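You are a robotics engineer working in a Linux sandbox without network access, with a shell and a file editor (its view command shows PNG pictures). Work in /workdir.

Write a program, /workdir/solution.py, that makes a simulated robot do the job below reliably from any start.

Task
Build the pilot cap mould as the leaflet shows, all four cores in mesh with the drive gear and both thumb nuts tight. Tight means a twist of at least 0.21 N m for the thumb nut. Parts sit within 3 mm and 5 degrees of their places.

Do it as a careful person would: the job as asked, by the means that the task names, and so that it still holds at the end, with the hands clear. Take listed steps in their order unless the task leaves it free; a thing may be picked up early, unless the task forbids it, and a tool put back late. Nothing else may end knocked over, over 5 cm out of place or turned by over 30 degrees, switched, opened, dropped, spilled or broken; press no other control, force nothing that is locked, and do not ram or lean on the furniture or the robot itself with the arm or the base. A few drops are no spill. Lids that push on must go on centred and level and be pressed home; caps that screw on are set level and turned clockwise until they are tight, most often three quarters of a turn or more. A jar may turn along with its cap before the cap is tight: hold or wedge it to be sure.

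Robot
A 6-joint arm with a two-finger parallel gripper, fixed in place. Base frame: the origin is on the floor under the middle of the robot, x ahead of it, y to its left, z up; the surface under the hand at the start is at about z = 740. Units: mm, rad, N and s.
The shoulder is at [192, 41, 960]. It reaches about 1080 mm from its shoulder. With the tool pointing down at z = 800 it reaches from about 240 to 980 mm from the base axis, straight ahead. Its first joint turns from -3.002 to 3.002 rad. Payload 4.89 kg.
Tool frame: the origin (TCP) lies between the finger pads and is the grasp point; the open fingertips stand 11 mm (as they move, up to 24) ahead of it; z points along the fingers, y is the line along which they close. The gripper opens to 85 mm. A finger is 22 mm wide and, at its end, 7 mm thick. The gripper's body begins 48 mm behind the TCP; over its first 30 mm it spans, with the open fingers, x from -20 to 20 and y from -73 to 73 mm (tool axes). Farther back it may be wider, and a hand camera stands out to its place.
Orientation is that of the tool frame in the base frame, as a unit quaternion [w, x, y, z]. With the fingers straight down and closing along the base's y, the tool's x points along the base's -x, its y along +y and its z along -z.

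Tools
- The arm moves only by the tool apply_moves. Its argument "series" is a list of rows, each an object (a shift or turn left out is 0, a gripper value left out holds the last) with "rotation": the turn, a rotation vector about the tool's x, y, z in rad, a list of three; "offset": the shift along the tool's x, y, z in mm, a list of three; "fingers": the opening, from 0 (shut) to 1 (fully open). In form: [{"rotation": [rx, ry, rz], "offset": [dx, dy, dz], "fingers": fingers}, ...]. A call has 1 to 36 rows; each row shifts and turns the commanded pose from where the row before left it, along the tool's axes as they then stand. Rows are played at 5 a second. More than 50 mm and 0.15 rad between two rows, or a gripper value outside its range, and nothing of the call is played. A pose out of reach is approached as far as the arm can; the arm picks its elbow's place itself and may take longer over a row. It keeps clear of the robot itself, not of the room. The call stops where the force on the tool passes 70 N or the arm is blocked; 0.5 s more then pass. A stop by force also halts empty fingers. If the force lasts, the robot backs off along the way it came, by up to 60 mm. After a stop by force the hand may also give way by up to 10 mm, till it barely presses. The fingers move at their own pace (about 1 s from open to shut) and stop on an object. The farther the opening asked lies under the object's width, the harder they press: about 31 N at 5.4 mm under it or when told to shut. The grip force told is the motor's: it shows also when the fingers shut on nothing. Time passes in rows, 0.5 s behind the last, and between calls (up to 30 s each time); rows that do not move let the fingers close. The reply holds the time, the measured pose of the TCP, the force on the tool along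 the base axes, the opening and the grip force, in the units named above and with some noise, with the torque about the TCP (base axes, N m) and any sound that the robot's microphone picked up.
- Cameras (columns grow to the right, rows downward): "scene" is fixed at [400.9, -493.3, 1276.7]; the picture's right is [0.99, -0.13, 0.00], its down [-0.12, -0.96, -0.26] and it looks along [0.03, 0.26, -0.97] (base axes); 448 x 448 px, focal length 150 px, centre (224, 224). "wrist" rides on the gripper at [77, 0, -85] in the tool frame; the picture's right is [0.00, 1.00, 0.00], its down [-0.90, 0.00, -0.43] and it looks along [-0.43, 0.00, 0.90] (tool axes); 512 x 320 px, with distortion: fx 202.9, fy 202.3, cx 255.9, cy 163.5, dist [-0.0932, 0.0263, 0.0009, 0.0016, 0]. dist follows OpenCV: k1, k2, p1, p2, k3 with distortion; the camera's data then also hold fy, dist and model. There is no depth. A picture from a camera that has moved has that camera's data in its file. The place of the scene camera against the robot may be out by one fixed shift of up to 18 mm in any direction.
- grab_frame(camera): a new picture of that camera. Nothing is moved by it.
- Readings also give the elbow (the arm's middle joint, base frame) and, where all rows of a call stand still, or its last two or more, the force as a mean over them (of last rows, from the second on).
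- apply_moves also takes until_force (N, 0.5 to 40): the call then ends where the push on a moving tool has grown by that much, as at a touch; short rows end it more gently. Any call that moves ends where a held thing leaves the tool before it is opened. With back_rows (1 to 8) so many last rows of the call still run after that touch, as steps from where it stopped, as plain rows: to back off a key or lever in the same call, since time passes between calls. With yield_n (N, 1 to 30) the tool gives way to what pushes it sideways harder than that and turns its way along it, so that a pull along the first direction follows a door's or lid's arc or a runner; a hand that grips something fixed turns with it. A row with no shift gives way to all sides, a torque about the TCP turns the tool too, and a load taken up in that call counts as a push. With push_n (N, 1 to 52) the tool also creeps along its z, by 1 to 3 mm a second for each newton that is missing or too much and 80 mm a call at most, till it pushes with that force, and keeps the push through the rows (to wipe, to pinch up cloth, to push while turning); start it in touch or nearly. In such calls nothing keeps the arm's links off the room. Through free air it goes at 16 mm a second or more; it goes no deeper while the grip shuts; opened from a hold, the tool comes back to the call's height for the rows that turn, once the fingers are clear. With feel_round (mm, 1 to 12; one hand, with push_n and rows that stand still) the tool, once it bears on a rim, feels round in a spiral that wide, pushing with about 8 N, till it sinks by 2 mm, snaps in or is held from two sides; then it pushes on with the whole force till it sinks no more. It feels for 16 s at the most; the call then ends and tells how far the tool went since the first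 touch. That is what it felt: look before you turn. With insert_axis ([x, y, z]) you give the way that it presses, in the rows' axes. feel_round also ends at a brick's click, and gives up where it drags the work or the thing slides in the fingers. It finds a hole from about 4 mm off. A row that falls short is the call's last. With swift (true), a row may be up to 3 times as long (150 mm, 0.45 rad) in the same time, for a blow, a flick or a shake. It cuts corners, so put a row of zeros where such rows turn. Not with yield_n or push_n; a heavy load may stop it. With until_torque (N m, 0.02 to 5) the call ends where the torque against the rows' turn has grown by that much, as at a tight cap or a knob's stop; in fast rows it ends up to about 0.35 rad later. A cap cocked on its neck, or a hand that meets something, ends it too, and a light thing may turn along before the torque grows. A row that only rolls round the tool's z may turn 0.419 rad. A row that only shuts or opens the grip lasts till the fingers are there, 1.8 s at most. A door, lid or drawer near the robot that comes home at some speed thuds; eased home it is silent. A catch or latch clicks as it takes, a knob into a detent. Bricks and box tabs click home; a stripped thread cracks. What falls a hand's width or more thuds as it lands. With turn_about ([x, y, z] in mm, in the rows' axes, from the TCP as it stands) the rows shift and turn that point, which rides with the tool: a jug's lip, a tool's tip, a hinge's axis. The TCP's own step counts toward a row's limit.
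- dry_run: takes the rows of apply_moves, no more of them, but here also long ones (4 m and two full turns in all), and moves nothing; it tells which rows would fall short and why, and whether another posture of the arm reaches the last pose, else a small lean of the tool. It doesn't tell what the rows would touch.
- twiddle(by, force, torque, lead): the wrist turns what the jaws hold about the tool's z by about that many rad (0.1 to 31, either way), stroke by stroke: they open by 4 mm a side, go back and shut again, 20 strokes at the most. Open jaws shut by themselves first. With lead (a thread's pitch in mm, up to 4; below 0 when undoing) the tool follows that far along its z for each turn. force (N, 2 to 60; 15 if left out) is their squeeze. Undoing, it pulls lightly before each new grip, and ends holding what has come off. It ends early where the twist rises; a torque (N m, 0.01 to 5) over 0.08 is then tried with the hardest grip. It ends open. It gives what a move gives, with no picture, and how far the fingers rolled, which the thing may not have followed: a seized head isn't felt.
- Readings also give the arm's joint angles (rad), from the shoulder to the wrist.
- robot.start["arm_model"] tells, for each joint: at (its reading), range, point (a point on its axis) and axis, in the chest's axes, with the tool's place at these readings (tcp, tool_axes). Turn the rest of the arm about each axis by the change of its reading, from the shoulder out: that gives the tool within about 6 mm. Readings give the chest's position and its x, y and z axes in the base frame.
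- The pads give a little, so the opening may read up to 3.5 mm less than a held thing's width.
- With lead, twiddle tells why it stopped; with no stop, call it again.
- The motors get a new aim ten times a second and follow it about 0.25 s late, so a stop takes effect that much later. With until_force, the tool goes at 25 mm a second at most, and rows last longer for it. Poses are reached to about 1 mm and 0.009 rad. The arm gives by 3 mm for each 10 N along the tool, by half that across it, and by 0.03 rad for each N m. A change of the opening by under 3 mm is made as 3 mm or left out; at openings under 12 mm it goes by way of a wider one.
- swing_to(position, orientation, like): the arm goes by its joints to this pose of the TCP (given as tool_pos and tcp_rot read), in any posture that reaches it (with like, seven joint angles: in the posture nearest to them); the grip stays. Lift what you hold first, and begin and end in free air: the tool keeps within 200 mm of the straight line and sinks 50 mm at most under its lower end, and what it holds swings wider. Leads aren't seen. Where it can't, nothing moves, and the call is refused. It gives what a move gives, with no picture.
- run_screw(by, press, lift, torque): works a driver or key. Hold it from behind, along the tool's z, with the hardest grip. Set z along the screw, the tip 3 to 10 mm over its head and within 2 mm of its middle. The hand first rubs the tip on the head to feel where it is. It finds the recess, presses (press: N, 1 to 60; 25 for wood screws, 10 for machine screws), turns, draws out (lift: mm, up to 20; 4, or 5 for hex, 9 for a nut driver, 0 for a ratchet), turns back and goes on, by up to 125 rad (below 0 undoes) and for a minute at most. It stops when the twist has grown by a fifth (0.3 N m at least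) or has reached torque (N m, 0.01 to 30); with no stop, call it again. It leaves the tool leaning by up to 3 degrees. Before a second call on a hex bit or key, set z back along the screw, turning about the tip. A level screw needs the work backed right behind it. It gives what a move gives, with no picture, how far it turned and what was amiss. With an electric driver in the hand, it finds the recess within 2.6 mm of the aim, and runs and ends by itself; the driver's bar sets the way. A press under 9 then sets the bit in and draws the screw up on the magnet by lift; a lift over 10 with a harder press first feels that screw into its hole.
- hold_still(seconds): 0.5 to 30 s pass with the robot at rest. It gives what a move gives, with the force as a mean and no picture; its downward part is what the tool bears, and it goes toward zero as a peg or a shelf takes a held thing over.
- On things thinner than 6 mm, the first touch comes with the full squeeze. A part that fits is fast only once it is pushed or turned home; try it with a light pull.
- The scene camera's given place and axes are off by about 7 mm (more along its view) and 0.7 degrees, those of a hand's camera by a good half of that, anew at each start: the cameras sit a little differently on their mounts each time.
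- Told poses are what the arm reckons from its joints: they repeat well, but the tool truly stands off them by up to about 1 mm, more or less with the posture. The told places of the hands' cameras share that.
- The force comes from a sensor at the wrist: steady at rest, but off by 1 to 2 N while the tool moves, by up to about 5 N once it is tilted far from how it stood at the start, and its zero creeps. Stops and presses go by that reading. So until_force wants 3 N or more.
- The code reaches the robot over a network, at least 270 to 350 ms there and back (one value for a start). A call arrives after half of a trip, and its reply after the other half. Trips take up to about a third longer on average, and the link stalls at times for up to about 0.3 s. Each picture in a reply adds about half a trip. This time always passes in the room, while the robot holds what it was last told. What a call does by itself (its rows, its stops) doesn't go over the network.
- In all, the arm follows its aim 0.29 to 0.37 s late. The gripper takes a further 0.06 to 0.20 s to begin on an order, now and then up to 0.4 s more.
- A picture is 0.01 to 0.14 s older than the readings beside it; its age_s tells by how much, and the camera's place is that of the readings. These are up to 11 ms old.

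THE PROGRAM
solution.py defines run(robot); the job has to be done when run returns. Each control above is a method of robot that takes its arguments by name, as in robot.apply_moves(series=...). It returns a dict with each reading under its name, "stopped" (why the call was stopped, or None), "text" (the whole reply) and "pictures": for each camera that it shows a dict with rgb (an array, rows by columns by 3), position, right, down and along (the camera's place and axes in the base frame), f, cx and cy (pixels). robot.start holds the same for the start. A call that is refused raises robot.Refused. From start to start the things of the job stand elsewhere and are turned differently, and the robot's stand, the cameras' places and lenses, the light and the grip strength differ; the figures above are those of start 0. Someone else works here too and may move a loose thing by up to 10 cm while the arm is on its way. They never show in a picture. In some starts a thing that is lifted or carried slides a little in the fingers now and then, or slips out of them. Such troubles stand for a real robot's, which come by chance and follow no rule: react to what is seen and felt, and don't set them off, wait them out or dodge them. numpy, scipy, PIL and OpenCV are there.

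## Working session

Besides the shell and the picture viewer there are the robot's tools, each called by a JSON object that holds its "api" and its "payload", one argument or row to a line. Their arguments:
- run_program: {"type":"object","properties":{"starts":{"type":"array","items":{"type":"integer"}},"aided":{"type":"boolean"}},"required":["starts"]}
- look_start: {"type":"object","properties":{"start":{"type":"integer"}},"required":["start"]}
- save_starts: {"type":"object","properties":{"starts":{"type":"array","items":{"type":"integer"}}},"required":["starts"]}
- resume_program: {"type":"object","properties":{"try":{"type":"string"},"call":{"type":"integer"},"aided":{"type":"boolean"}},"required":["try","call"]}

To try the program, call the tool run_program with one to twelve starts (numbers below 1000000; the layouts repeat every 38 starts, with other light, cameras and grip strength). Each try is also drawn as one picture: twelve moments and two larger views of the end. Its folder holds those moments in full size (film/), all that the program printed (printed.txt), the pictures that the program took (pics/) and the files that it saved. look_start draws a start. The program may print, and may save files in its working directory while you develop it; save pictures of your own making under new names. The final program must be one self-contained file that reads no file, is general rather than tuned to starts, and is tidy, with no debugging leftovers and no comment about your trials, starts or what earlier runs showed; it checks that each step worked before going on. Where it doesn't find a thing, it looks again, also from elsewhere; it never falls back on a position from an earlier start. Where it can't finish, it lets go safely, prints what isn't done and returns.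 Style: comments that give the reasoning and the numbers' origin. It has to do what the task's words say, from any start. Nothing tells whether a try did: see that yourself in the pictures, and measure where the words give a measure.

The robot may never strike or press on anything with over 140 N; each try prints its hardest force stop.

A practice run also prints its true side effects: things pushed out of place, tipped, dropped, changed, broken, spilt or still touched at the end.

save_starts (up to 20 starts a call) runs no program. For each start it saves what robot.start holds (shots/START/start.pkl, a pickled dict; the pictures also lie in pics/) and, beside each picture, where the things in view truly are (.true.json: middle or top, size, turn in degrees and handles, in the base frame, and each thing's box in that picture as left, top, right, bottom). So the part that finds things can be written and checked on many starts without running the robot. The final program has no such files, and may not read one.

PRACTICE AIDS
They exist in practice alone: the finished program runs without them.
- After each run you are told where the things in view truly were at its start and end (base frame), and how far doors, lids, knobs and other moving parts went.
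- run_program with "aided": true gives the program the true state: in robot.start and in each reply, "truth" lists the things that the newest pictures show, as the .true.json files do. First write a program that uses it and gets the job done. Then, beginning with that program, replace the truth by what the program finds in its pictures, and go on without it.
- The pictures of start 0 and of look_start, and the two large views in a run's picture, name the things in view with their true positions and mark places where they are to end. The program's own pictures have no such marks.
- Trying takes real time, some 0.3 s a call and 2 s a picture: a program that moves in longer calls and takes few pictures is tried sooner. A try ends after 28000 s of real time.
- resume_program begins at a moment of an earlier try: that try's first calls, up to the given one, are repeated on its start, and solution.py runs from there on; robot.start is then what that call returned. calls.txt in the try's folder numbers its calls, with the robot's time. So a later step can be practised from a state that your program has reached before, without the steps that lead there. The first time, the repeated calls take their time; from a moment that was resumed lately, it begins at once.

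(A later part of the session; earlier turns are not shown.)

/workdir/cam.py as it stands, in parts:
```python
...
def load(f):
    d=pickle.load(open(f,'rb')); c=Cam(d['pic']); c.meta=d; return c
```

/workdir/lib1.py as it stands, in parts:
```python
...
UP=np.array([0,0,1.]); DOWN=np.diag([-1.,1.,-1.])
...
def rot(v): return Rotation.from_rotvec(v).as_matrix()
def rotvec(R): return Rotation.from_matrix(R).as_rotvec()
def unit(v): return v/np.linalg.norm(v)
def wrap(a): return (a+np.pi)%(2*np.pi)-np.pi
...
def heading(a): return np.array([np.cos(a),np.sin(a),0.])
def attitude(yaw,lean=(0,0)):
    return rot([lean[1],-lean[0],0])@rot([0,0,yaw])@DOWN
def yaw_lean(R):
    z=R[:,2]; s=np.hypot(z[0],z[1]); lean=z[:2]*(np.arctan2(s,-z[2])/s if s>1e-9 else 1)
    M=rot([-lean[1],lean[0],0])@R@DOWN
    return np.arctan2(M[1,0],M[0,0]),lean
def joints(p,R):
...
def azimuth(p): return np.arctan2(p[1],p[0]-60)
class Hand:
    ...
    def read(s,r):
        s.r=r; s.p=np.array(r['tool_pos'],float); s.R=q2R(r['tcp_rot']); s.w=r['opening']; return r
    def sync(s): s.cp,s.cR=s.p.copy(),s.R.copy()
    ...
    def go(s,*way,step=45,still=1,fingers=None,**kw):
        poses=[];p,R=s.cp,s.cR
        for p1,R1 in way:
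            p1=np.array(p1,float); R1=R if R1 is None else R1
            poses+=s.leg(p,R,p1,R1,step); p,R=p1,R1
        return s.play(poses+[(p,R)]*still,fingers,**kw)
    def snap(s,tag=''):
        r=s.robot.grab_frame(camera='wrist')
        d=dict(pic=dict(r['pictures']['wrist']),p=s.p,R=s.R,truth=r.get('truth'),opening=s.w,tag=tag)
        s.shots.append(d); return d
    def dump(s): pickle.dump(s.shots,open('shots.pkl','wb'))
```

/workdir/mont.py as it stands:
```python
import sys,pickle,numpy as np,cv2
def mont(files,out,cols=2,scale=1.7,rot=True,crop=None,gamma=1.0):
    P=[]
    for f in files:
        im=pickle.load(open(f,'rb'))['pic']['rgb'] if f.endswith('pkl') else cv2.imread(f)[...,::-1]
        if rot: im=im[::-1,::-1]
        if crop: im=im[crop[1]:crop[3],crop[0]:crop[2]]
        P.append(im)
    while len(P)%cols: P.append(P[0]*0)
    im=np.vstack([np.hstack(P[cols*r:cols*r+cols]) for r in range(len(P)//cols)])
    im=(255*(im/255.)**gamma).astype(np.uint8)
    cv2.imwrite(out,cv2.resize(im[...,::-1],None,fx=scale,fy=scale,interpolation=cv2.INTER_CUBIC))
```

View /workdir/v/a.png

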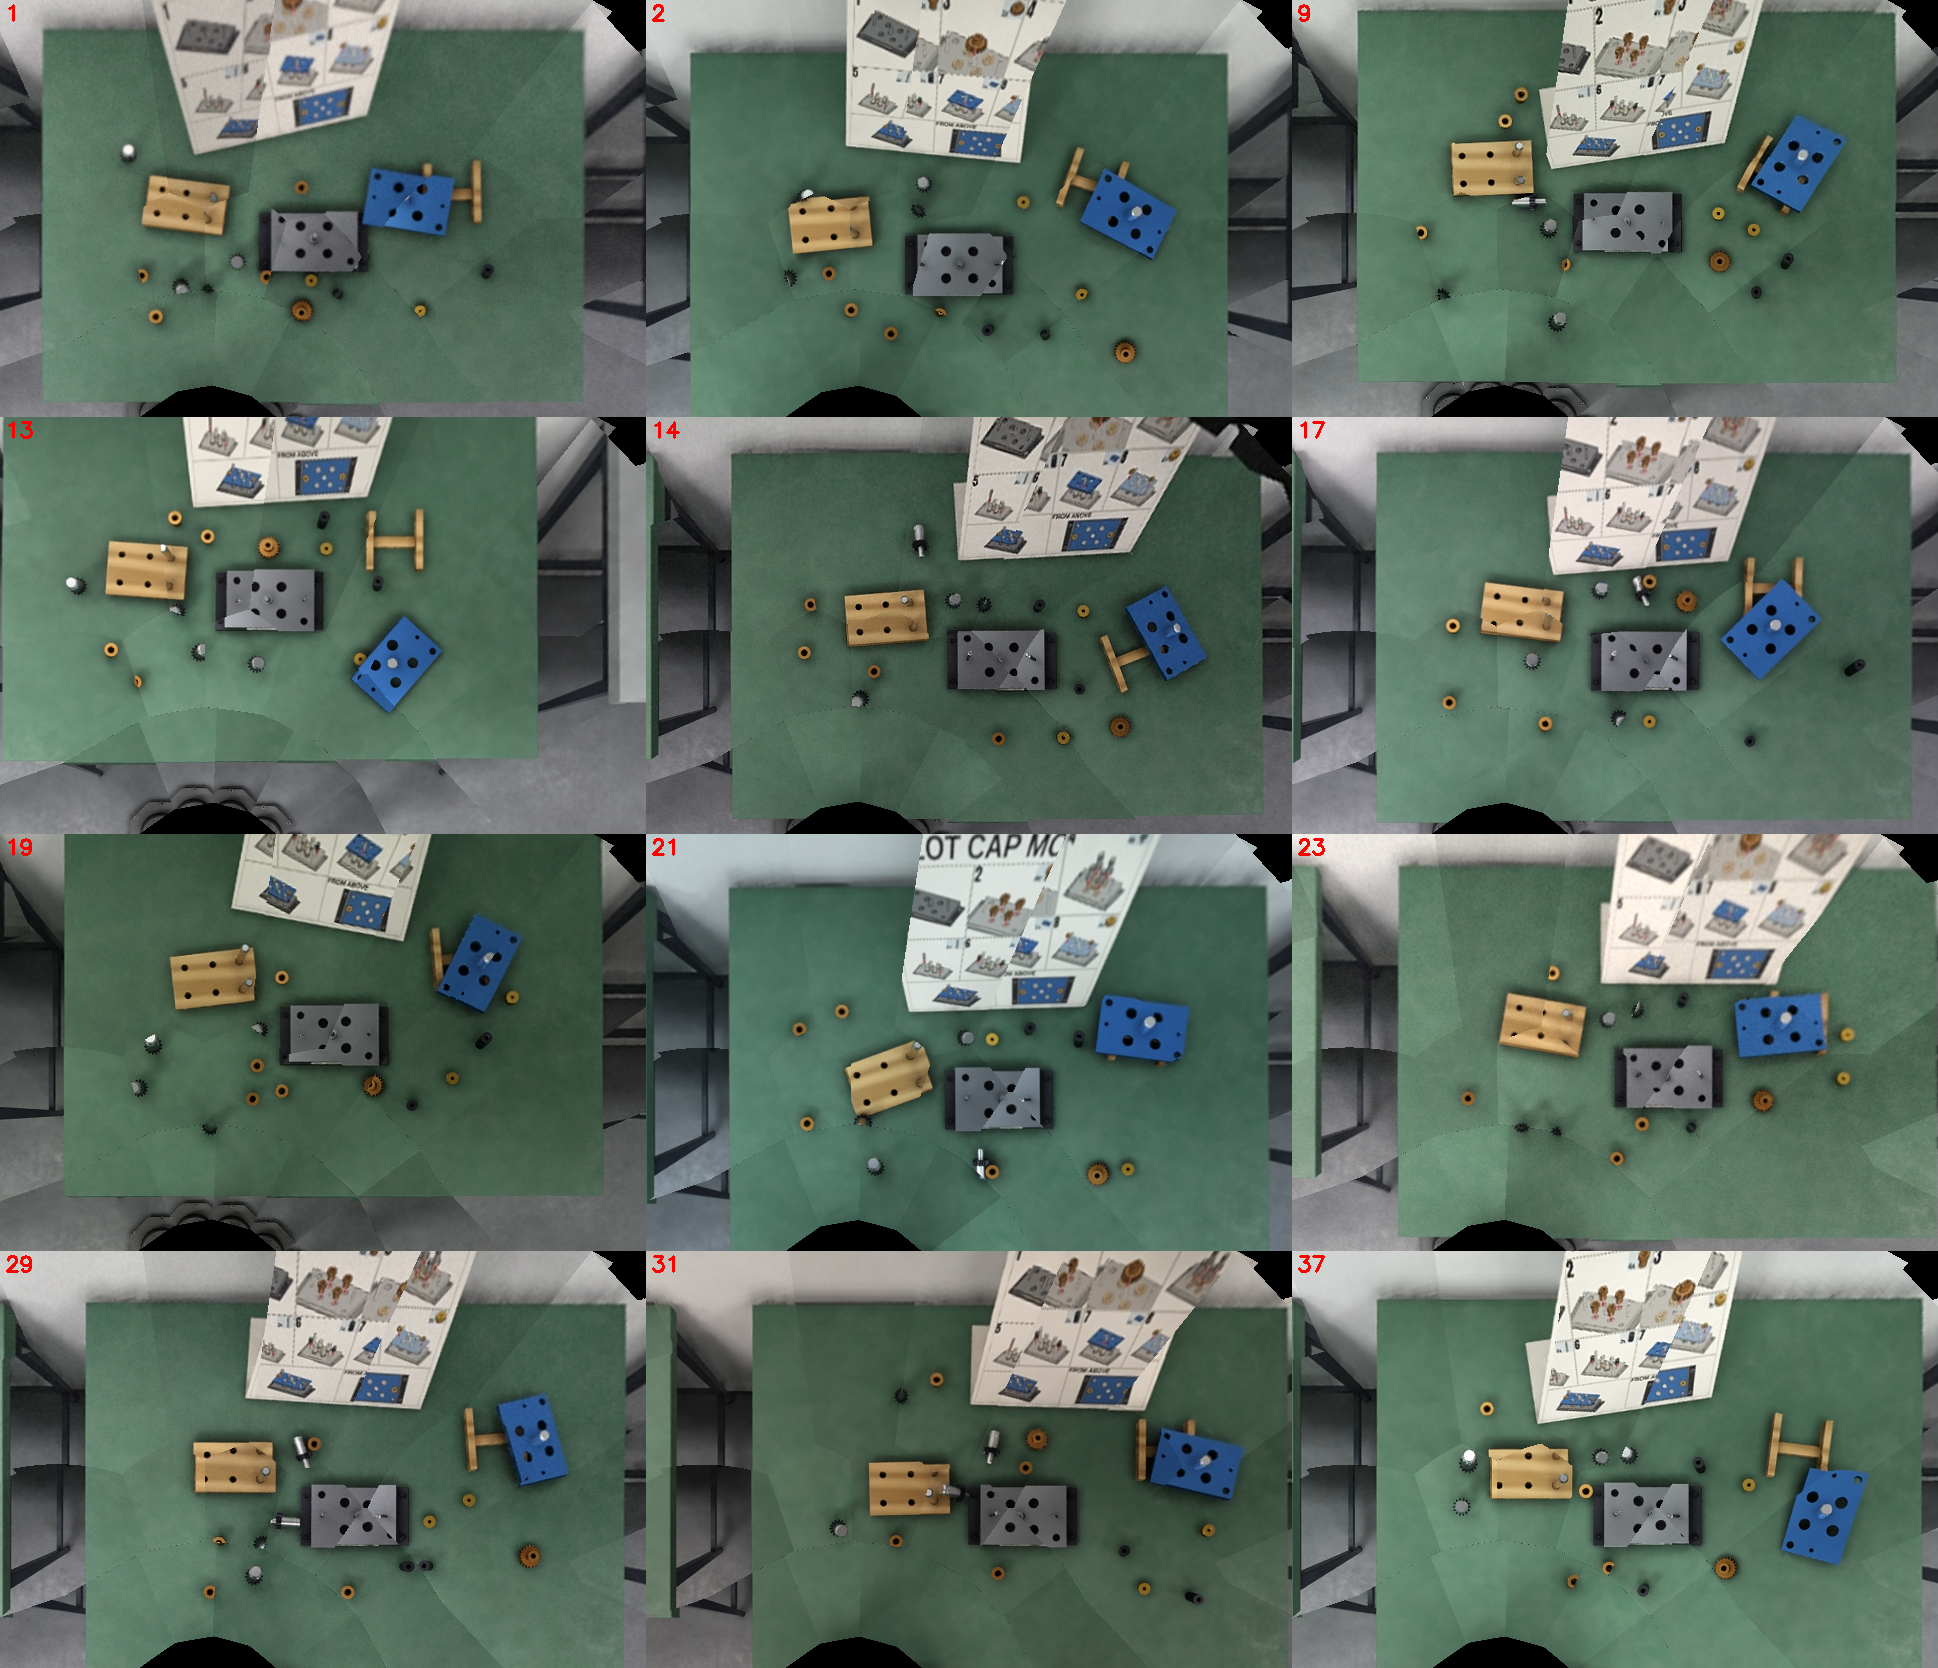

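```bash
cd /workdir; cat >> lib1.py <<'E'
LOG=open('log.txt','w')
def log(*a): print(*a,file=LOG,flush=True)
def tip(w): return 11+np.sqrt(57.5**2-(37-(85.4-w)/2)**2)-44.2
def brief(tag,h):
    r=h.r; log(tag,r['t'],r['tool_pos'],np.round(np.degrees(yaw_lean(h.R)[0]),1),'F',r.get('mean force') or r['force'],'T',r['ft_torque'],'w',r['opening'],r['grasp_force'],r['stopped'],[l for l in r['text'].split('\n') if l.split(':')[0] not in ('t','tool_pos','tcp_rot','force','mean force','ft_torque','opening','grasp_force','joint angles','elbow','chest position','chest axes',"joints allow a turn about the tool's z of") and l!=r['stopped']])
def settle(h):
    h.cp=h.cp+0.7*(h.p-h.cp); h.cR=h.cR@rot(0.7*rotvec(h.cR.T@h.R))
def pick(h,xy,ztip,w,yaw=0,name=''):
    R=attitude(yaw); z=ztip+tip(w)
    h.go((np.r_[h.cp[:2],max(h.cp[2],900)],None),(np.r_[xy,900],R),(np.r_[xy,z+60],R),fingers=min(1,(w+22)/85),still=2); settle(h)
    h.snap(name+'_hover')
    h.go((np.r_[xy,z],R),step=15,still=2); brief(name+' down',h)
    h.go((h.cp,None),fingers=0,still=3); brief(name+' grip',h)
    h.snap(name+'_grip')
    h.go((np.r_[xy,950],R),step=25,still=2); brief(name+' up',h)
    h.snap(name+'_up')
def over(h,xy,z,yaw=0,name=''):
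    R=attitude(yaw)
    h.go((np.r_[xy,950],R),(np.r_[xy,z+20],R),step=35,still=2); settle(h)
    h.go((np.r_[xy,z],R),step=5,still=2); settle(h); brief(name+' over',h); h.snap(name+'_over')
def down(h,z,f=8,name=''):
    ok=h.go((np.r_[h.cp[:2],z],None),step=2.5,still=0,until_force=f); brief(name+' in',h); return ok
def release(h,w,name=''):
    h.go((h.cp,None),fingers=(w+10)/85,still=2); brief(name+' open',h)
    h.go((np.r_[h.cp[:2],900],None),step=20); d=h.snap(name+'_done')
    log([ (t['name'],t['centre'],t['tilt'],t['yaw'],t['foot_top_z']) for t in d['truth'] or [] if np.hypot(*(np.array(t['centre'][:2])-h.p[:2]))<12])
E
cat lib1.py > solution.py; cat >> solution.py <<'E'
def run(robot):
    h=Hand(robot); C=np.array([615.0,-248.05])
    try:
        H=[C+30.05*np.array(s) for s in ((1,1),(1,-1),(-1,1),(-1,-1))]
        for k,(xy,off) in enumerate(zip([(689,202),(476,-216),(504,-65),(842,109)],[0,0,0.7,1.4])):
            n='bush%d'%k
            pick(h,xy,761,30,name=n); z=761+tip(30)
            over(h,H[k]+[off,0],z+28+3,name=n); down(h,z+8-3,name=n)
            if h.p[2]>z+10:
                h.read(robot.apply_moves(series=[{}]*5,push_n=10,feel_round=3)); h.sync(); brief('feel',h)
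            release(h,30,n)
        n='gear'; pick(h,(498,-576),754,24,name=n); z=754+tip(24)
        over(h,C,z+61+3,name=n); down(h,z+30,name=n); release(h,24,n)
        for k,xy in enumerate([(809,-7),(765,223),(730,-184),(504,89)]):
            n='core%d'%k
            pick(h,xy,797,26,name=n); z=797+tip(26)
            over(h,H[k],z+36+3,name=n); down(h,z+10,name=n)
            if h.p[2]>z+17:
                h.read(robot.apply_moves(series=[{'rotation':[0,0,0.05]}]*10+[{}]*4,push_n=6)); h.sync(); brief('twist',h)
            release(h,26,n)
    finally: h.dump()
E
```

```text
(no output)
```

{"api": "run_program", "payload": {
  "starts": [0],
  "aided": true
}}

```text
start 0: the program ran to its end; ended at 261 s after 128 calls; force stops 0; side effects: none; picture: runs/008_start0/film.png
truly, at the start (base frame, mm): bronze bush middle [689.0, 202.0, 754.0], turned -39.0 degrees; geared core middle [809.0, -7.0, 780.0], turned 149.0 degrees; bronze bush middle [476.0, -216.0, 754.0], turned -159.0 degrees; geared core middle [765.0, 223.0, 780.0], turned -12.0 degrees; bronze bush middle [504.0, -65.0, 754.0], turned -49.0 degrees; geared core middle [730.0, -184.0, 780.0], turned -95.0 degrees; bronze bush middle [842.0, 109.0, 754.0], turned -44.0 degrees; geared core middle [504.0, 89.0, 780.0], turned -109.0 degrees; drive gear middle [498.0, -576.0, 753.0], turned 107.0 degrees; guide pillar middle [622.0, -18.0, 796.0], turned -92.0 degrees; black spacer middle [505.0, -336.0, 759.0], turned -159.0 degrees; guide pillar middle [686.0, -20.0, 796.0], turned -92.0 degrees; black spacer middle [733.0, -447.0, 759.0], turned 152.0 degrees; stripper plate middle [733.0, -659.0, 775.0], turned -171.0 degrees; thumb nut middle [486.0, -390.0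, 748.0], turned 104.0 degrees; thumb nut middle [507.0, -286.0, 748.0], turned 67.0 degrees
truly, at the end (base frame, mm): geared core middle [645.0, -219.0, 793.0], turned 149.0 degrees; bronze bush middle [645.0, -280.0, 763.0], turned -159.0 degrees; geared core middle [645.0, -280.0, 793.0], turned -13.0 degrees; bronze bush middle [585.0, -219.0, 763.0], turned -47.0 degrees; geared core middle [585.0, -219.0, 793.0], turned -95.0 degrees; bronze bush middle [585.0, -280.0, 763.0], turned -45.0 degrees; geared core middle [585.0, -280.0, 793.0], turned -109.0 degrees; drive gear middle [615.0, -250.0, 790.0], turned 106.0 degrees; guide pillar middle [622.0, -18.0, 796.0], turned -92.0 degrees; black spacer middle [505.0, -336.0, 759.0], turned -159.0 degrees; guide pillar middle [686.0, -20.0, 796.0], turned -92.0 degrees; black spacer middle [733.0, -447.0, 759.0], turned 152.0 degrees; stripper plate middle [733.0, -659.0, 775.0], turned -171.0 degrees; thumb nut middle [486.0, -390.0, 748.0], turned 104.0 degrees; thumb nut middle [507.0, -286.0, 748.0], turned 67.0 degrees; leaflet middle [917.0, -289.0, 873.0], turned -76.0 degrees
```

```bash
cd /workdir; cut -c1-260 runs/008_start0/log.txt | sed 's/the force on the tool changed by as much as was asked.*got//'
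```

```text
bush0 down 8.3 [689.5, 201.7, 784.9] 0.0 F [0.23, -0.45, 0.62] T [0.08, -0.02, 0.01] w 52.4 0.0 None []
bush0 grip 10.7 [689.5, 201.7, 785.1] 0.0 F [-0.03, -0.42, 1.09] T [0.09, 0.0, 0.01] w 29.6 30.6 None []
bush0 up 14.0 [688.8, 202.2, 950.4] 0.0 F [0.33, -0.22, -0.63] T [0.0, 0.15, -0.01] w 29.6 30.5 None []
bush0 over 21.8 [645.5, -218.2, 816.5] 0.0 F [0.27, -0.02, -0.08] T [-0.03, 0.06, 0.0] w 29.6 30.8 None []
bush0 in 25.7 [645.6, -219.1, 793.8] 0.1 F [1.1, -0.2, 1.5] T [-0.09, 0.08, 0.01] w 29.2 30.4 stopped in row 11:  []
bush0 open 27.7 [645.8, -218.1, 793.8] 0.1 F [0.74, -0.25, 1.04] T [-0.01, 0.13, -0.01] w 40.4 0.1 None []
[('bronze bush', [645.0, -219.0, 763.0], 0, -42.0, [749.0, 777.0])]
bush1 down 36.7 [476.0, -215.0, 785.4] 0.1 F [0.0, -0.28, 0.62] T [-0.02, -0.03, 0.0] w 52.4 0.1 None []
bush1 grip 39.1 [476.0, -215.1, 785.6] -0.3 F [0.48, -0.09, 1.13] T [0.01, 0.07, -0.01] w 29.6 30.9 None []
bush1 up 42.4 [475.8, -215.8, 950.0] -0.3 F [0.23, 0.26, -0.77] T [-0.02, 0.11, -0.02] w 29.6 30.6 None []
bush1 over 48.7 [645.3, -278.1, 815.5] 0.2 F [0.45, -0.54, -0.51] T [0.09, 0.08, -0.01] w 29.6 31.0 None []
bush1 in 52.4 [645.4, -280.0, 794.3] 0.2 F [0.4, -3.4, -0.2] T [-0.11, 0.12, -0.01] w 29.6 30.9 stopped in row 11:  []
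bush1 open 54.5 [645.1, -278.8, 794.3] 0.1 F [0.24, -0.57, 0.41] T [0.01, 0.06, -0.01] w 39.6 0.1 None []
[('bronze bush', [645.0, -280.0, 763.0], 0, -160.0, [749.0, 777.0])]
bush2 down 64.0 [504.1, -65.0, 785.0] 0.1 F [0.63, -0.35, 0.12] T [0.06, 0.05, 0.0] w 51.6 0.1 None []
bush2 grip 66.4 [504.2, -65.0, 785.2] 0.1 F [0.4, -0.2, 0.49] T [0.0, 0.06, 0.0] w 29.2 30.6 None []
bush2 up 69.8 [504.0, -64.6, 949.5] 0.1 F [-0.26, -0.36, -0.41] T [0.14, -0.03, -0.01] w 29.2 30.7 None []
bush2 over 75.9 [586.0, -217.6, 815.4] 0.1 F [0.46, -0.25, -0.03] T [0.05, 0.04, -0.02] w 29.2 30.5 None []
bush2 in 78.4 [585.5, -218.5, 811.5] 0.1 F [-0.5, -0.6, -0.6] T [-0.09, 0.05, -0.01] w 29.2 30.9 stopped in row 5:  []
feel 83.6 [585.7, -219.5, 793.1] 0.0 F [-1.26, -1.89, 5.08] T [-0.1, 0.07, 0.01] w 29.2 30.7 stopped in row 5: it sank and bears again, or is held from two sides; the commanded pose is now the measured one ['the tool went since the first touch: [0.2, -1.2, -18
bush2 open 85.5 [585.7, -219.5, 793.2] 0.0 F [0.71, 0.08, 0.42] T [0.0, 0.07, 0.01] w 40.4 0.0 None []
[('bronze bush', [585.0, -220.0, 763.0], 0, -46.0, [749.0, 777.0])]
bush3 down 95.7 [842.2, 109.1, 784.0] -0.1 F [0.12, 0.04, 0.7] T [0.01, -0.04, 0.0] w 52.4 0.0 None []
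bush3 grip 98.2 [842.2, 109.1, 784.2] -0.1 F [-0.15, -0.11, 0.92] T [0.01, -0.01, 0.0] w 28.9 30.6 None []
bush3 up 101.5 [841.6, 108.8, 949.9] -0.1 F [0.15, 0.09, -0.84] T [-0.01, 0.03, -0.02] w 28.9 30.8 None []
bush3 over 109.3 [585.8, -279.0, 815.8] -0.1 F [0.43, 0.13, 0.08] T [0.01, 0.0, -0.01] w 28.9 30.6 None []
bush3 in 111.9 [584.9, -279.7, 809.9] -0.1 F [-0.4, -3.2, -1.9] T [-0.13, 0.08, -0.01] w 28.9 30.3 stopped in row 5:  []
feel 116.5 [584.7, -280.2, 792.4] 0.5 F [-0.94, -1.17, 5.26] T [0.0, 0.07, 0.01] w 28.9 30.5 stopped in row 5: it sank and bears again, or is held from two sides; the commanded pose is now the measured one ['the tool went since the first touch: [-0.9, -1.1, -1
bush3 open 118.7 [584.7, -280.1, 792.4] 0.5 F [0.51, -0.16, 0.82] T [-0.02, 0.03, 0.0] w 40.4 0.1 None []
[('bronze bush', [585.0, -280.0, 763.0], 0, -44.0, [749.0, 777.0])]
gear down 128.4 [498.2, -575.8, 778.0] 0.0 F [-0.02, -0.3, 0.56] T [-0.01, 0.03, 0.0] w 46.4 0.0 None []
gear grip 130.9 [498.2, -575.7, 778.0] 0.0 F [0.34, 0.04, 0.99] T [-0.04, 0.05, -0.01] w 23.1 30.0 None []
gear up 134.2 [498.0, -575.7, 950.2] 0.0 F [0.03, 0.23, -1.48] T [0.04, 0.06, -0.03] w 23.1 30.7 None []
gear over 141.3 [615.4, -248.5, 842.9] 0.0 F [0.78, -0.3, -2.07] T [0.05, 0.12, 0.0] w 23.1 30.7 None []
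gear in 145.3 [615.4, -249.6, 815.3] 0.0 F [0.8, -4.0, -2.2] T [0.01, 0.12, -0.01] w 23.1 30.8 stopped in row 13:  []
gear open 147.2 [614.6, -248.5, 815.3] 0.0 F [-0.23, -0.76, -0.44] T [0.07, -0.07, 0.0] w 34.1 0.0 None []
[('drive gear', [615.0, -250.0, 790.0], 0, 106.0, [777.0, 803.0])]
core0 down 156.5 [808.6, -6.8, 821.3] -0.1 F [0.33, 0.23, 0.99] T [-0.09, 0.06, -0.01] w 48.0 0.0 None []
core0 grip 158.9 [808.7, -6.8, 821.4] -0.1 F [0.17, 0.24, 1.29] T [-0.02, -0.01, -0.01] w 23.7 31.4 None []
core0 up 162.1 [808.3, -6.5, 950.0] -0.1 F [0.43, -0.15, -2.39] T [0.02, 0.09, -0.01] w 23.7 31.2 None []
core0 over 168.7 [645.3, -218.2, 859.5] -0.1 F [0.52, -0.05, -2.26] T [0.01, 0.02, -0.01] w 23.7 30.9 None []
core0 in 172.9 [645.0, -218.9, 834.5] -0.1 F [0.4, -0.3, -1.6] T [-0.08, 0.06, 0.01] w 23.7 30.4 stopped in row 12:  []
core0 open 174.9 [645.0, -217.8, 834.5] -0.1 F [0.61, 0.2, 0.44] T [-0.1, 0.09, 0.01] w 36.0 0.2 None []
[('bronze bush', [645.0, -219.0, 763.0], 0, -42.0, [749.0, 777.0]), ('geared core', [645.0, -219.0, 793.0], 0, 148.0, [753.0, 833.0])]
core1 down 184.8 [764.8, 223.5, 820.1] -0.1 F [0.8, -0.08, 0.63] T [0.01, 0.08, 0.01] w 48.0 0.0 None []
core1 grip 187.2 [764.8, 223.6, 820.3] -0.1 F [0.64, -0.09, 0.6] T [0.09, 0.1, 0.01] w 23.7 30.7 None []
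core1 up 190.3 [764.1, 223.6, 948.7] -0.1 F [0.21, -0.16, -1.7] T [0.02, 0.07, -0.01] w 23.7 30.6 None []
core1 over 198.2 [644.9, -277.6, 860.2] -0.1 F [0.36, -0.38, -1.45] T [0.03, 0.03, 0.01] w 23.7 30.5 None []
core1 in 202.2 [645.7, -279.4, 833.6] -0.2 F [1.9, -2.9, 3.5] T [-0.17, -0.06, 0.0] w 23.7 30.9 None []
core1 open 204.5 [645.7, -279.4, 833.6] -0.2 F [0.19, -0.18, 1.05] T [-0.02, -0.01, 0.0] w 36.0 0.1 None []
[('bronze bush', [645.0, -280.0, 763.0], 0, -159.0, [749.0, 777.0]), ('geared core', [645.0, -280.0, 793.0], 0, -12.0, [753.0, 833.0])]
core2 down 212.9 [729.6, -184.7, 820.9] -0.2 F [0.51, 0.1, 1.29] T [-0.04, 0.08, 0.0] w 48.0 0.1 None []
core2 grip 215.3 [729.7, -184.6, 821.1] -0.2 F [0.63, 0.59, 1.6] T [-0.08, 0.09, 0.0] w 24.1 30.5 None []
core2 up 218.6 [729.8, -184.4, 949.5] -0.2 F [0.03, -0.5, -2.14] T [0.08, 0.04, -0.03] w 24.1 31.2 None []
core2 over 224.5 [585.0, -218.0, 859.8] -0.2 F [0.29, -0.19, -0.83] T [-0.02, 0.06, -0.01] w 24.1 30.8 None []
core2 in 228.9 [584.8, -219.0, 834.5] -0.2 F [0.4, -1.1, -1.9] T [0.05, 0.17, 0.0] w 24.1 30.8 stopped in row 12:  []
core2 open 230.7 [585.0, -217.8, 834.5] -0.2 F [0.73, -0.89, 0.88] T [0.15, 0.07, 0.0] w 36.0 0.1 None []
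[('bronze bush', [585.0, -219.0, 763.0], 0, -47.0, [749.0, 777.0]), ('geared core', [585.0, -219.0, 793.0], 0, -95.0, [753.0, 833.0])]
core3 down 240.0 [503.3, 88.8, 821.6] 0.3 F [0.84, -0.19, 0.95] T [0.04, 0.1, -0.01] w 48.0 0.1 None []
core3 grip 242.4 [503.3, 88.8, 821.7] -0.1 F [0.54, -0.1, 0.7] T [0.03, 0.06, 0.0] w 24.1 30.7 None []
core3 up 245.5 [502.8, 88.9, 950.3] -0.1 F [-0.15, -0.12, -2.33] T [0.02, 0.0, -0.01] w 24.1 31.0 None []
core3 over 252.4 [584.9, -278.2, 860.0] -0.1 F [0.53, -0.33, -1.63] T [0.09, 0.11, 0.01] w 24.1 30.6 None []
core3 in 256.5 [584.8, -278.9, 835.0] -0.1 F [0.8, -2.7, -1.6] T [-0.11, 0.17, 0.0] w 24.1 31.2 stopped in row 12:  []
core3 open 258.5 [584.7, -277.9, 834.8] -0.1 F [0.8, -0.63, 0.16] T [0.01, 0.12, 0.0] w 36.4 0.1 None []
[('bronze bush', [585.0, -280.0, 763.0], 0, -45.0, [749.0, 777.0]), ('geared core', [585.0, -280.0, 793.0], 0, -109.0, [753.0, 833.0])]
```

```bash
cd /workdir; cat >> mont.py <<'E'
def smont(run,tags,out='v/a.png',cols=3,scale=2.0,crop=None,gamma=0.75):
    S=pickle.load(open(f'runs/{run}/shots.pkl','rb')); P=[]
    for t in tags:
        for s in ([S[t]] if isinstance(t,int) else [s for s in S if s['tag']==t]):
            im=s['pic']['rgb']
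            if crop: im=im[crop[1]:crop[3],crop[0]:crop[2]]
            im=cv2.resize((255*(im/255.)**gamma).astype(np.uint8),None,fx=scale,fy=scale,interpolation=cv2.INTER_CUBIC)
            cv2.putText(im,str(t)+(' '+s['tag'] if isinstance(t,int) else ''),(4,14),0,0.5,(255,0,0),1); P.append(im)
    while len(P)%cols: P.append(P[0]*0)
    cv2.imwrite(out,np.vstack([np.hstack(P[cols*r:cols*r+cols]) for r in range(len(P)//cols)])[...,::-1])
E
python3 -c "
from mont import *
smont('008_start0',['bush0_hover','bush0_up','bush0_over','gear_up','gear_over','gear_done','core0_hover','core0_up','core1_over','core1_done','core2_done','core3_done'],crop=(176,130,336,290),cols=4,scale=2.6)"
```

```text
(no output)
```

View /workdir/v/a.png

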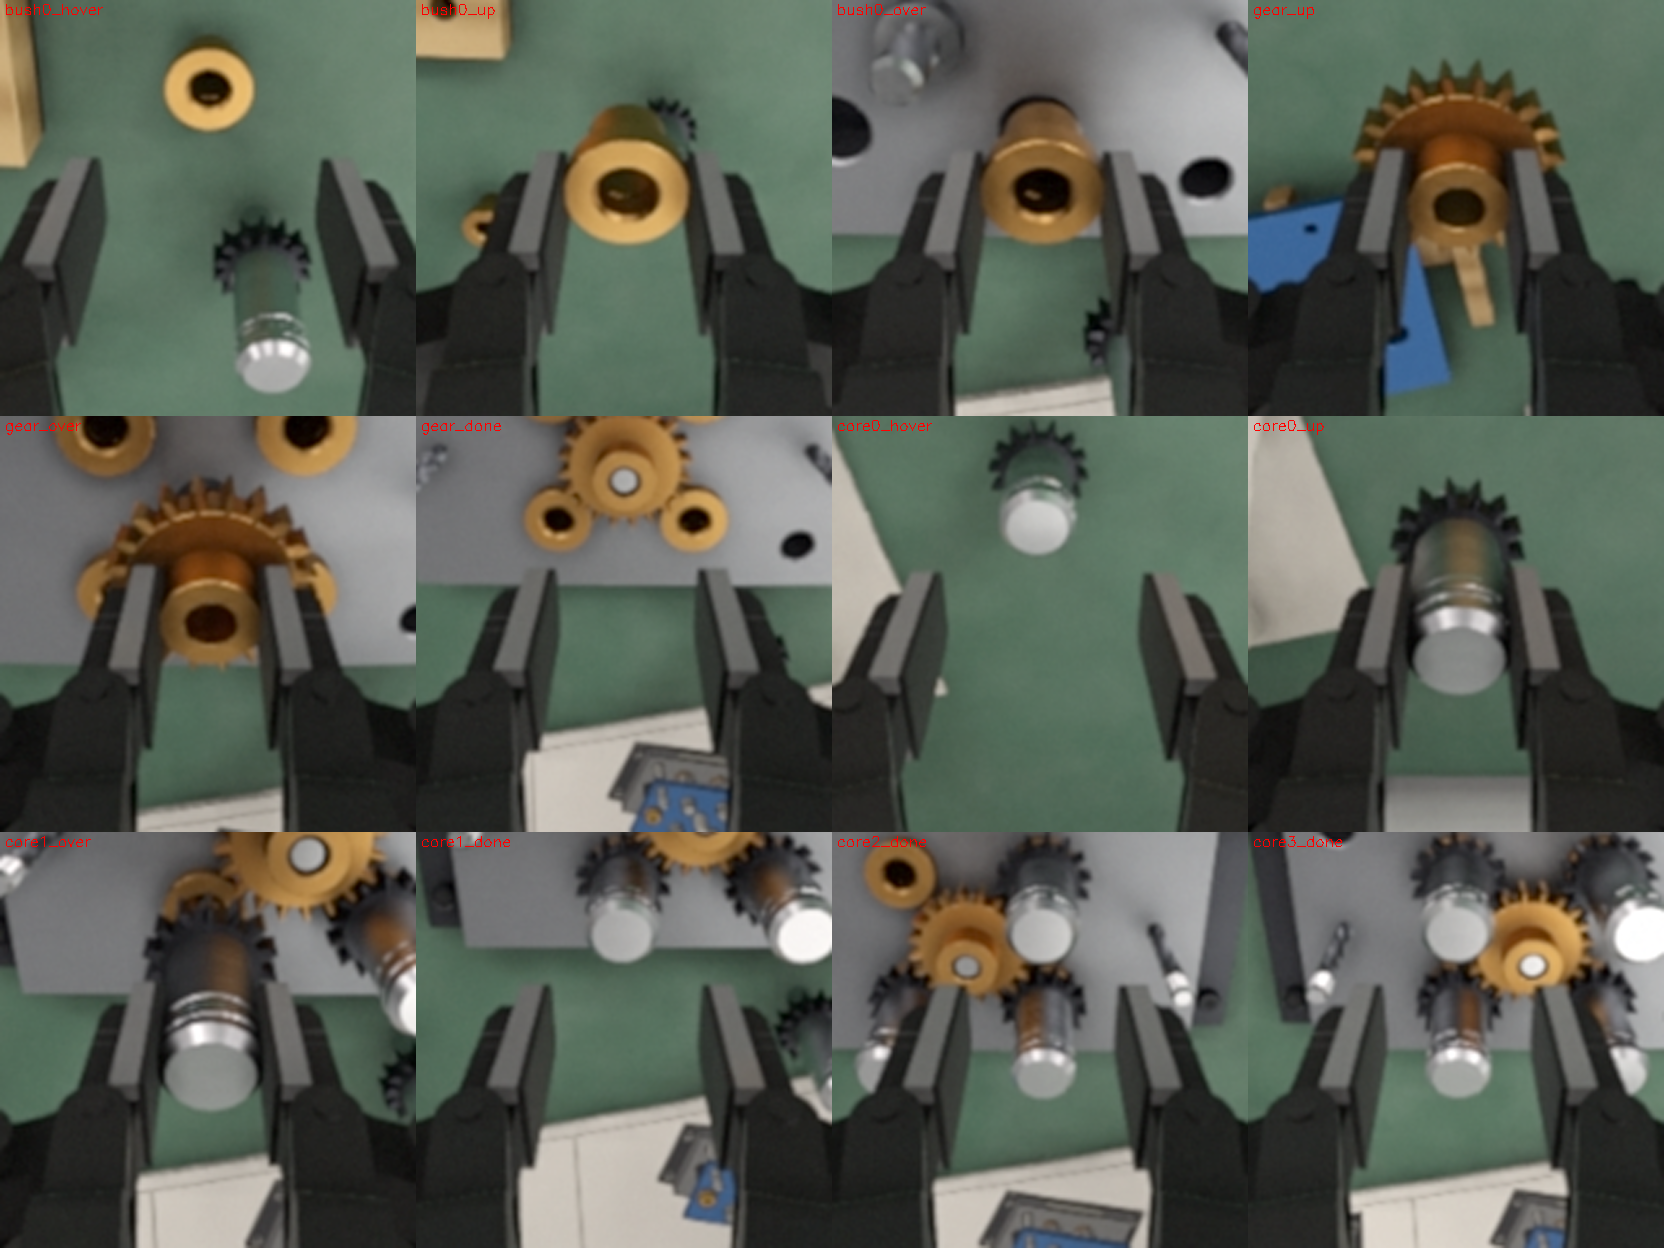

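```bash
cd /workdir; cat lib1.py > solution.py; cat >> solution.py <<'E'
def feel(h,f=10,r=3):
    h.read(h.robot.apply_moves(series=[{}]*5,push_n=f,feel_round=r)); h.sync(); brief('feel',h)
def run(robot):
    h=Hand(robot); C=np.array([615.1,-249.5])
    try:
        for k,(xy,to) in enumerate([((622,-18),(48,82)),((686,-20),(-48,-82))]):
            n='pillar%d'%k; z=822+tip(16)
            pick(h,xy,822,16,name=n)
            over(h,C+to,z+23+3,name=n); down(h,z-4,name=n)
            if h.p[2]>z+6: feel(h)
            release(h,16,n)
        for k,(xy,to) in enumerate([((505,-336),(0,82)),((733,-447),(0,-82))]):
            n='spacer%d'%k; z=760+tip(24)
            pick(h,xy,760,24,name=n,yaw=0)
            over(h,C+to,z+85+3,name=n); down(h,z+25,name=n)
            if h.p[2]>z+33: feel(h)
            release(h,24,n)
        n='plate'; nrm=unit(np.array([0.02,0.137,0.99])); O=np.array([733,-660,766.5]); G=O+16*nrm
        out=heading(azimuth(O)); y=unit(np.cross(nrm,out)); f=np.cross(y,nrm); th=np.radians(15)
        z=-nrm*np.cos(th)+f*np.sin(th); R=np.c_[np.cross(y,z),y,z]; p=G+z*(10-tip(22))
        log(joints(p,R))
        h.go((np.r_[h.cp[:2],950],None),(p-z*150,R),(p-z*60,R),fingers=0.55,still=2); settle(h); h.snap('plate_hover')
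        h.go((p,R),step=10,still=2); brief('down',h); h.go((h.cp,None),fingers=0,still=3); brief('grip',h); h.snap('plate_grip')
        h.go((p-z*30+[0,0,10],R),step=10,still=2); brief('up',h); h.snap('plate_up')
        # level
        L=rot(np.cross(nrm,UP)); R2=L@R; O2=np.array([520,-690,750.]); p2=O2+L@(p-O)
        h.go((p-z*120+[0,0,10],R),(p2+[0,0,100],R2),(p2+[0,0,60],R2),step=25,still=2); brief('carry',h); h.snap('plate_carry')
        O2=np.array([380,-560,750.]); p2=O2+L@(p-O)
        # straight to the mould with the leaning tool
        ex=L@np.array([np.cos(np.radians(9)),np.sin(np.radians(9)),0]); a=np.pi/2-np.radians(9)
        T=rot([0,0,a]); R3=T@R2; p3=np.r_[C,817]+T@L@(p-O)
        h.go((p2*[0,0,1]+np.r_[h.cp[:2],150],R2),(p3+[0,0,90],R3),(p3+[0,0,48],R3),step=20,still=2); settle(h); brief('over',h); d=h.snap('plate_over')
        log([t for t in d['truth'] if 'plate' in t['name']])
        for i in range(2):
            t=[t for t in d['truth'] if 'plate' in t['name']][0]
            da=wrap(2*np.radians(90-t['yaw']))/2; T=rot([0,0,da]); c=np.array(t['centre'])
            h.go((np.r_[C,c[2]]+T@(h.cp-c),T@h.cR),still=2); d=h.snap('plate_over'); log([t for t in d['truth'] if 'plate' in t['name']])
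        down(h,p3[2]-4,name=n)
        if h.p[2]>p3[2]+4: feel(h)
        release(h,22,n)
    finally: h.dump()
E
```

```text
(no output)
```

{"api": "resume_program", "payload": {
  "try": "008_start0",
  "call": 128,
  "aided": true
}}

```text
start 0: the program ran to its end; ended at 413 s after 75 calls; force stops 0; side effects: none; picture: runs/009_start0/film.png
truly, at the start (base frame, mm): bronze bush middle [689.0, 202.0, 754.0], turned -39.0 degrees; geared core middle [809.0, -7.0, 780.0], turned 149.0 degrees; bronze bush middle [476.0, -216.0, 754.0], turned -159.0 degrees; geared core middle [765.0, 223.0, 780.0], turned -12.0 degrees; bronze bush middle [504.0, -65.0, 754.0], turned -49.0 degrees; geared core middle [730.0, -184.0, 780.0], turned -95.0 degrees; bronze bush middle [842.0, 109.0, 754.0], turned -44.0 degrees; geared core middle [504.0, 89.0, 780.0], turned -109.0 degrees; drive gear middle [498.0, -576.0, 753.0], turned 107.0 degrees; guide pillar middle [622.0, -18.0, 796.0], turned -92.0 degrees; black spacer middle [505.0, -336.0, 759.0], turned -159.0 degrees; guide pillar middle [686.0, -20.0, 796.0], turned -92.0 degrees; black spacer middle [733.0, -447.0, 759.0], turned 152.0 degrees; stripper plate middle [733.0, -659.0, 775.0], turned -171.0 degrees; thumb nut middle [486.0, -390.0, 748.0], turned 104.0 degrees; thumb nut middle [507.0, -286.0, 748.0], turned 67.0 degrees
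truly, at the end (base frame, mm): geared core middle [645.0, -219.0, 793.0], turned 149.0 degrees; geared core middle [645.0, -280.0, 793.0], turned -13.0 degrees; geared core middle [585.0, -219.0, 793.0], turned -95.0 degrees; geared core middle [585.0, -280.0, 793.0], turned -109.0 degrees; guide pillar middle [567.0, -332.0, 798.0], turned -92.0 degrees; stripper plate middle [615.0, -250.0, 824.0], turned -90.0 degrees; thumb nut middle [486.0, -390.0, 748.0], turned 104.0 degrees; thumb nut middle [507.0, -286.0, 748.0], turned 67.0 degrees; leaflet middle [917.0, -289.0, 873.0], turned -76.0 degrees; core holder middle [657.0, 41.0, 754.0], turned -92.0 degrees; plate rest middle [694.0, -627.0, 749.0], turned -79.0 degrees
```

```bash
cd /workdir; ls runs | tail -2; cut -c1-260 runs/009_start0/log.txt | sed 's/the force on the tool changed by as much as was asked.*got//'
```

```text
008_start0
009_start0
pillar0 down 267.1 [621.4, -17.8, 847.3] -0.1 F [0.99, -0.48, 0.54] T [0.1, 0.14, 0.01] w 39.3 0.0 None []
pillar0 grip 269.6 [621.4, -17.7, 847.4] -0.1 F [0.95, -0.6, 0.63] T [0.07, 0.11, 0.01] w 16.0 31.2 None []
pillar0 up 272.5 [622.2, -17.7, 951.1] -0.1 F [0.23, -0.16, -0.55] T [0.06, 0.05, 0.0] w 16.0 31.4 None []
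pillar0 over 278.0 [663.2, -167.6, 872.5] -0.1 F [-0.07, -0.21, -0.54] T [0.07, -0.07, 0.0] w 16.0 30.6 None []
pillar0 in 282.1 [662.9, -167.6, 849.3] -0.1 F [0.7, 0.2, 1.8] T [-0.03, -0.01, 0.0] w 16.0 30.9 stopped in row 13:  []
pillar0 open 284.1 [663.0, -167.6, 849.3] -0.1 F [0.04, 0.47, 1.26] T [-0.12, 0.0, 0.01] w 26.0 0.1 None []
[('guide pillar', [663.0, -168.0, 798.0], 0, -92.0, [748.0, 848.0])]
pillar1 down 292.4 [685.2, -20.4, 846.8] -0.2 F [0.55, -0.65, 0.98] T [0.13, 0.05, 0.0] w 38.0 0.0 None []
pillar1 grip 294.8 [685.2, -20.4, 846.9] -0.2 F [0.37, -0.82, 1.15] T [0.1, 0.05, 0.0] w 16.0 30.5 None []
pillar1 up 297.9 [686.3, -20.4, 949.4] -0.2 F [0.27, -0.03, -0.57] T [0.03, 0.07, -0.03] w 16.0 30.4 None []
pillar1 over 304.9 [567.1, -331.5, 872.1] -0.2 F [-0.03, -0.35, -0.4] T [0.12, 0.02, 0.0] w 16.0 30.9 None []
pillar1 in 308.9 [567.3, -332.4, 849.0] -0.2 F [0.6, -0.7, 1.5] T [0.04, 0.06, -0.01] w 16.0 30.7 stopped in row 12:  []
pillar1 open 310.9 [567.3, -332.4, 849.0] -0.2 F [0.47, -0.51, 1.46] T [0.03, 0.05, -0.01] w 26.0 0.0 None []
[('guide pillar', [567.0, -332.0, 798.0], 0, -92.0, [748.0, 848.0])]
spacer0 down 318.9 [505.0, -335.0, 784.6] -0.1 F [0.85, -0.65, 1.22] T [0.13, 0.18, -0.01] w 46.0 0.0 None []
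spacer0 grip 321.3 [505.0, -335.0, 784.8] -0.1 F [0.76, -0.92, 1.49] T [0.18, 0.11, 0.0] w 23.7 30.5 None []
spacer0 up 324.8 [504.8, -335.1, 950.3] -0.1 F [-0.09, 0.39, -0.27] T [-0.05, -0.01, -0.02] w 23.7 31.1 None []
spacer0 over 330.7 [615.6, -167.3, 872.0] -0.1 F [0.22, -0.11, -0.32] T [0.02, 0.03, -0.01] w 23.7 30.9 None []
spacer0 in 337.7 [614.8, -167.6, 812.6] -0.1 F [0.3, -1.2, 2.1] T [-0.08, 0.03, 0.0] w 23.7 30.9 stopped in row 26:  []
spacer0 open 339.5 [614.8, -166.7, 812.5] -0.1 F [0.06, -0.2, 1.54] T [-0.01, 0.0, 0.0] w 34.1 0.0 None []
[('black spacer', [615.0, -168.0, 787.0], 0, -160.0, [768.0, 806.0])]
spacer1 down 348.7 [733.5, -446.5, 783.9] -0.1 F [0.97, -0.46, 1.22] T [0.09, 0.18, -0.01] w 46.0 0.1 None []
spacer1 grip 351.1 [733.6, -446.3, 784.1] -0.1 F [1.06, -0.89, 1.27] T [0.07, 0.14, -0.01] w 24.1 30.7 None []
spacer1 up 354.5 [733.9, -446.0, 949.8] -0.1 F [0.15, 0.27, 0.18] T [-0.04, 0.1, -0.03] w 24.1 31.0 None []
spacer1 over 360.0 [615.4, -330.7, 871.6] -0.1 F [0.04, -0.13, -0.15] T [0.01, 0.02, 0.0] w 24.1 30.6 None []
spacer1 in 366.7 [615.3, -331.8, 811.9] -0.1 F [2.0, -1.1, 5.2] T [0.03, -0.08, 0.0] w 24.1 30.2 None []
spacer1 open 369.5 [615.4, -331.9, 811.9] -0.1 F [-0.22, -0.6, 1.22] T [0.09, -0.04, -0.01] w 34.5 0.1 None []
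[('black spacer', [615.0, -332.0, 787.0], 0, 152.0, [768.0, 806.0])]
[-0.89860151  1.14936947  0.80509346  2.30986495  1.63440282 -0.15391534]
down 379.3 [730.9, -653.3, 795.0] -43.1 F [1.2, 0.7, 2.23] T [-0.04, 0.18, -0.09] w 47.2 0.0 None []
grip 381.7 [731.0, -653.1, 795.3] -43.2 F [1.21, 1.53, 2.54] T [0.04, 0.08, -0.09] w 21.6 31.3 None []
up 384.5 [726.0, -644.1, 833.3] -43.1 F [1.12, 0.64, -3.29] T [0.08, 0.2, -0.08] w 21.6 30.8 None []
carry 389.4 [517.8, -687.3, 839.6] -44.2 F [0.41, 0.21, -3.76] T [0.05, 0.12, -0.04] w 21.6 30.5 None []
over 397.4 [613.0, -251.1, 894.8] 36.8 F [-0.15, -0.65, -4.75] T [0.02, 0.06, 0.03] w 21.6 31.5 None []
[{'name': 'stripper plate', 'centre': [616.0, -249.0, 874.0], 'size': [196.0, 128.0, 37.0], 'yaw': -90.0, 'tilt': 2, 'foot_top_z': [852.0, 896.0]}]
[{'name': 'stripper plate', 'centre': [615.0, -249.0, 874.0], 'size': [196.0, 128.0, 37.0], 'yaw': -90.0, 'tilt': 2, 'foot_top_z': [852.0, 896.0]}]
[{'name': 'stripper plate', 'centre': [615.0, -249.0, 874.0], 'size': [196.0, 128.0, 37.0], 'yaw': -90.0, 'tilt': 2, 'foot_top_z': [852.0, 896.0]}]
plate in 407.5 [612.7, -252.2, 845.2] 36.7 F [-0.7, 1.0, 3.0] T [-0.09, 0.09, -0.13] w 21.6 31.0 None []
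plate open 410.0 [612.6, -252.1, 845.2] 36.7 F [-0.33, 0.27, 0.36] T [-0.12, 0.02, -0.03] w 32.4 0.0 None []
[('drive gear', [615.0, -250.0, 790.0], 0, 106.0, [777.0, 803.0]), ('stripper plate', [615.0, -250.0, 824.0], 0, -90.0, [806.0, 843.0])]
```

```bash
cd /workdir; tail -2 runs/009_start0/calls.txt; cat lib1.py > solution.py; cat >> solution.py <<'E'
def feel(h,f=10,r=3):
    h.read(h.robot.apply_moves(series=[{}]*5,push_n=f,feel_round=r)); h.sync(); brief('feel',h)
def nut(h,tag):
    d=h.snap(tag); log([(t['centre'],t['yaw'],t['tilt'],t['foot_top_z']) for t in d['truth'] if 'nut' in t['name']])
def run(robot):
    h=Hand(robot); C=np.array([615.1,-249.5])
    try:
        for k,(xy,to) in enumerate([((486,-390),(0,82)),((507,-286),(0,-82))]):
            n='nut%d'%k; z=744+tip(28)
            pick(h,xy,744,28,name=n,yaw=0)
            over(h,C+to,z+85+3,name=n); down(h,z+72,f=5,name=n); nut(h,'touch')
            if k==0:
                for i in range(4):
                    h.read(robot.twiddle(by=12.5,force=20,torque=0.3,lead=1.25)); h.sync(); brief('twiddle',h); nut(h,'tw')
            else:
                for i in range(2):
                    h.read(robot.apply_moves(series=[{'rotation':[0,0,0.2]}]*6+[{}]*2,push_n=5,until_torque=0.3)); h.sync(); brief('turn',h); nut(h,'turn')
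                for i in range(2):
                    h.read(robot.twiddle(by=31,force=20,torque=0.3,lead=1.25)); h.sync(); brief('twiddle',h); nut(h,'tw')
                h.go((h.cp,None),fingers=0,still=3); brief('grip',h)
                for i in range(8):
                    h.read(robot.apply_moves(series=[{'rotation':[0,0,0.02]},{},{}])); brief('turn',h)
                    if abs(h.r['ft_torque'][2])>0.33: break
                h.sync(); nut(h,'end')
            release(h,28,n)
    finally: h.dump()
E
```

```text
202 411.8 s apply_moves
203 412.2 s grab_frame
```

{"api": "resume_program", "payload": {
  "try": "009_start0",
  "call": 203,
  "aided": true
}}

```text
start 0: the program ran to its end; ended at 791 s after 56 calls; force stops 0; side effects: none; picture: runs/010_start0/film.png
truly, at the start (base frame, mm): bronze bush middle [689.0, 202.0, 754.0], turned -39.0 degrees; geared core middle [809.0, -7.0, 780.0], turned 149.0 degrees; bronze bush middle [476.0, -216.0, 754.0], turned -159.0 degrees; geared core middle [765.0, 223.0, 780.0], turned -12.0 degrees; bronze bush middle [504.0, -65.0, 754.0], turned -49.0 degrees; geared core middle [730.0, -184.0, 780.0], turned -95.0 degrees; bronze bush middle [842.0, 109.0, 754.0], turned -44.0 degrees; geared core middle [504.0, 89.0, 780.0], turned -109.0 degrees; drive gear middle [498.0, -576.0, 753.0], turned 107.0 degrees; guide pillar middle [622.0, -18.0, 796.0], turned -92.0 degrees; black spacer middle [505.0, -336.0, 759.0], turned -159.0 degrees; guide pillar middle [686.0, -20.0, 796.0], turned -92.0 degrees; black spacer middle [733.0, -447.0, 759.0], turned 152.0 degrees; stripper plate middle [733.0, -659.0, 775.0], turned -171.0 degrees; thumb nut middle [486.0, -390.0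, 748.0], turned 104.0 degrees; thumb nut middle [507.0, -286.0, 748.0], turned 67.0 degrees
truly, at the end (base frame, mm): geared core middle [645.0, -219.0, 793.0], turned 149.0 degrees; geared core middle [645.0, -280.0, 793.0], turned -13.0 degrees; geared core middle [585.0, -219.0, 793.0], turned -95.0 degrees; geared core middle [585.0, -280.0, 793.0], turned -109.0 degrees; guide pillar middle [663.0, -168.0, 798.0], turned -92.0 degrees; guide pillar middle [567.0, -332.0, 798.0], turned -92.0 degrees; stripper plate middle [615.0, -250.0, 824.0], turned -90.0 degrees; thumb nut middle [615.0, -168.0, 823.0], turned 78.0 degrees; thumb nut middle [615.0, -332.0, 823.0], turned -131.0 degrees; leaflet middle [917.0, -289.0, 873.0], turned -76.0 degrees; plate rest middle [694.0, -627.0, 749.0], turned -79.0 degrees; core holder middle [657.0, 41.0, 754.0], turned -92.0 degrees
```

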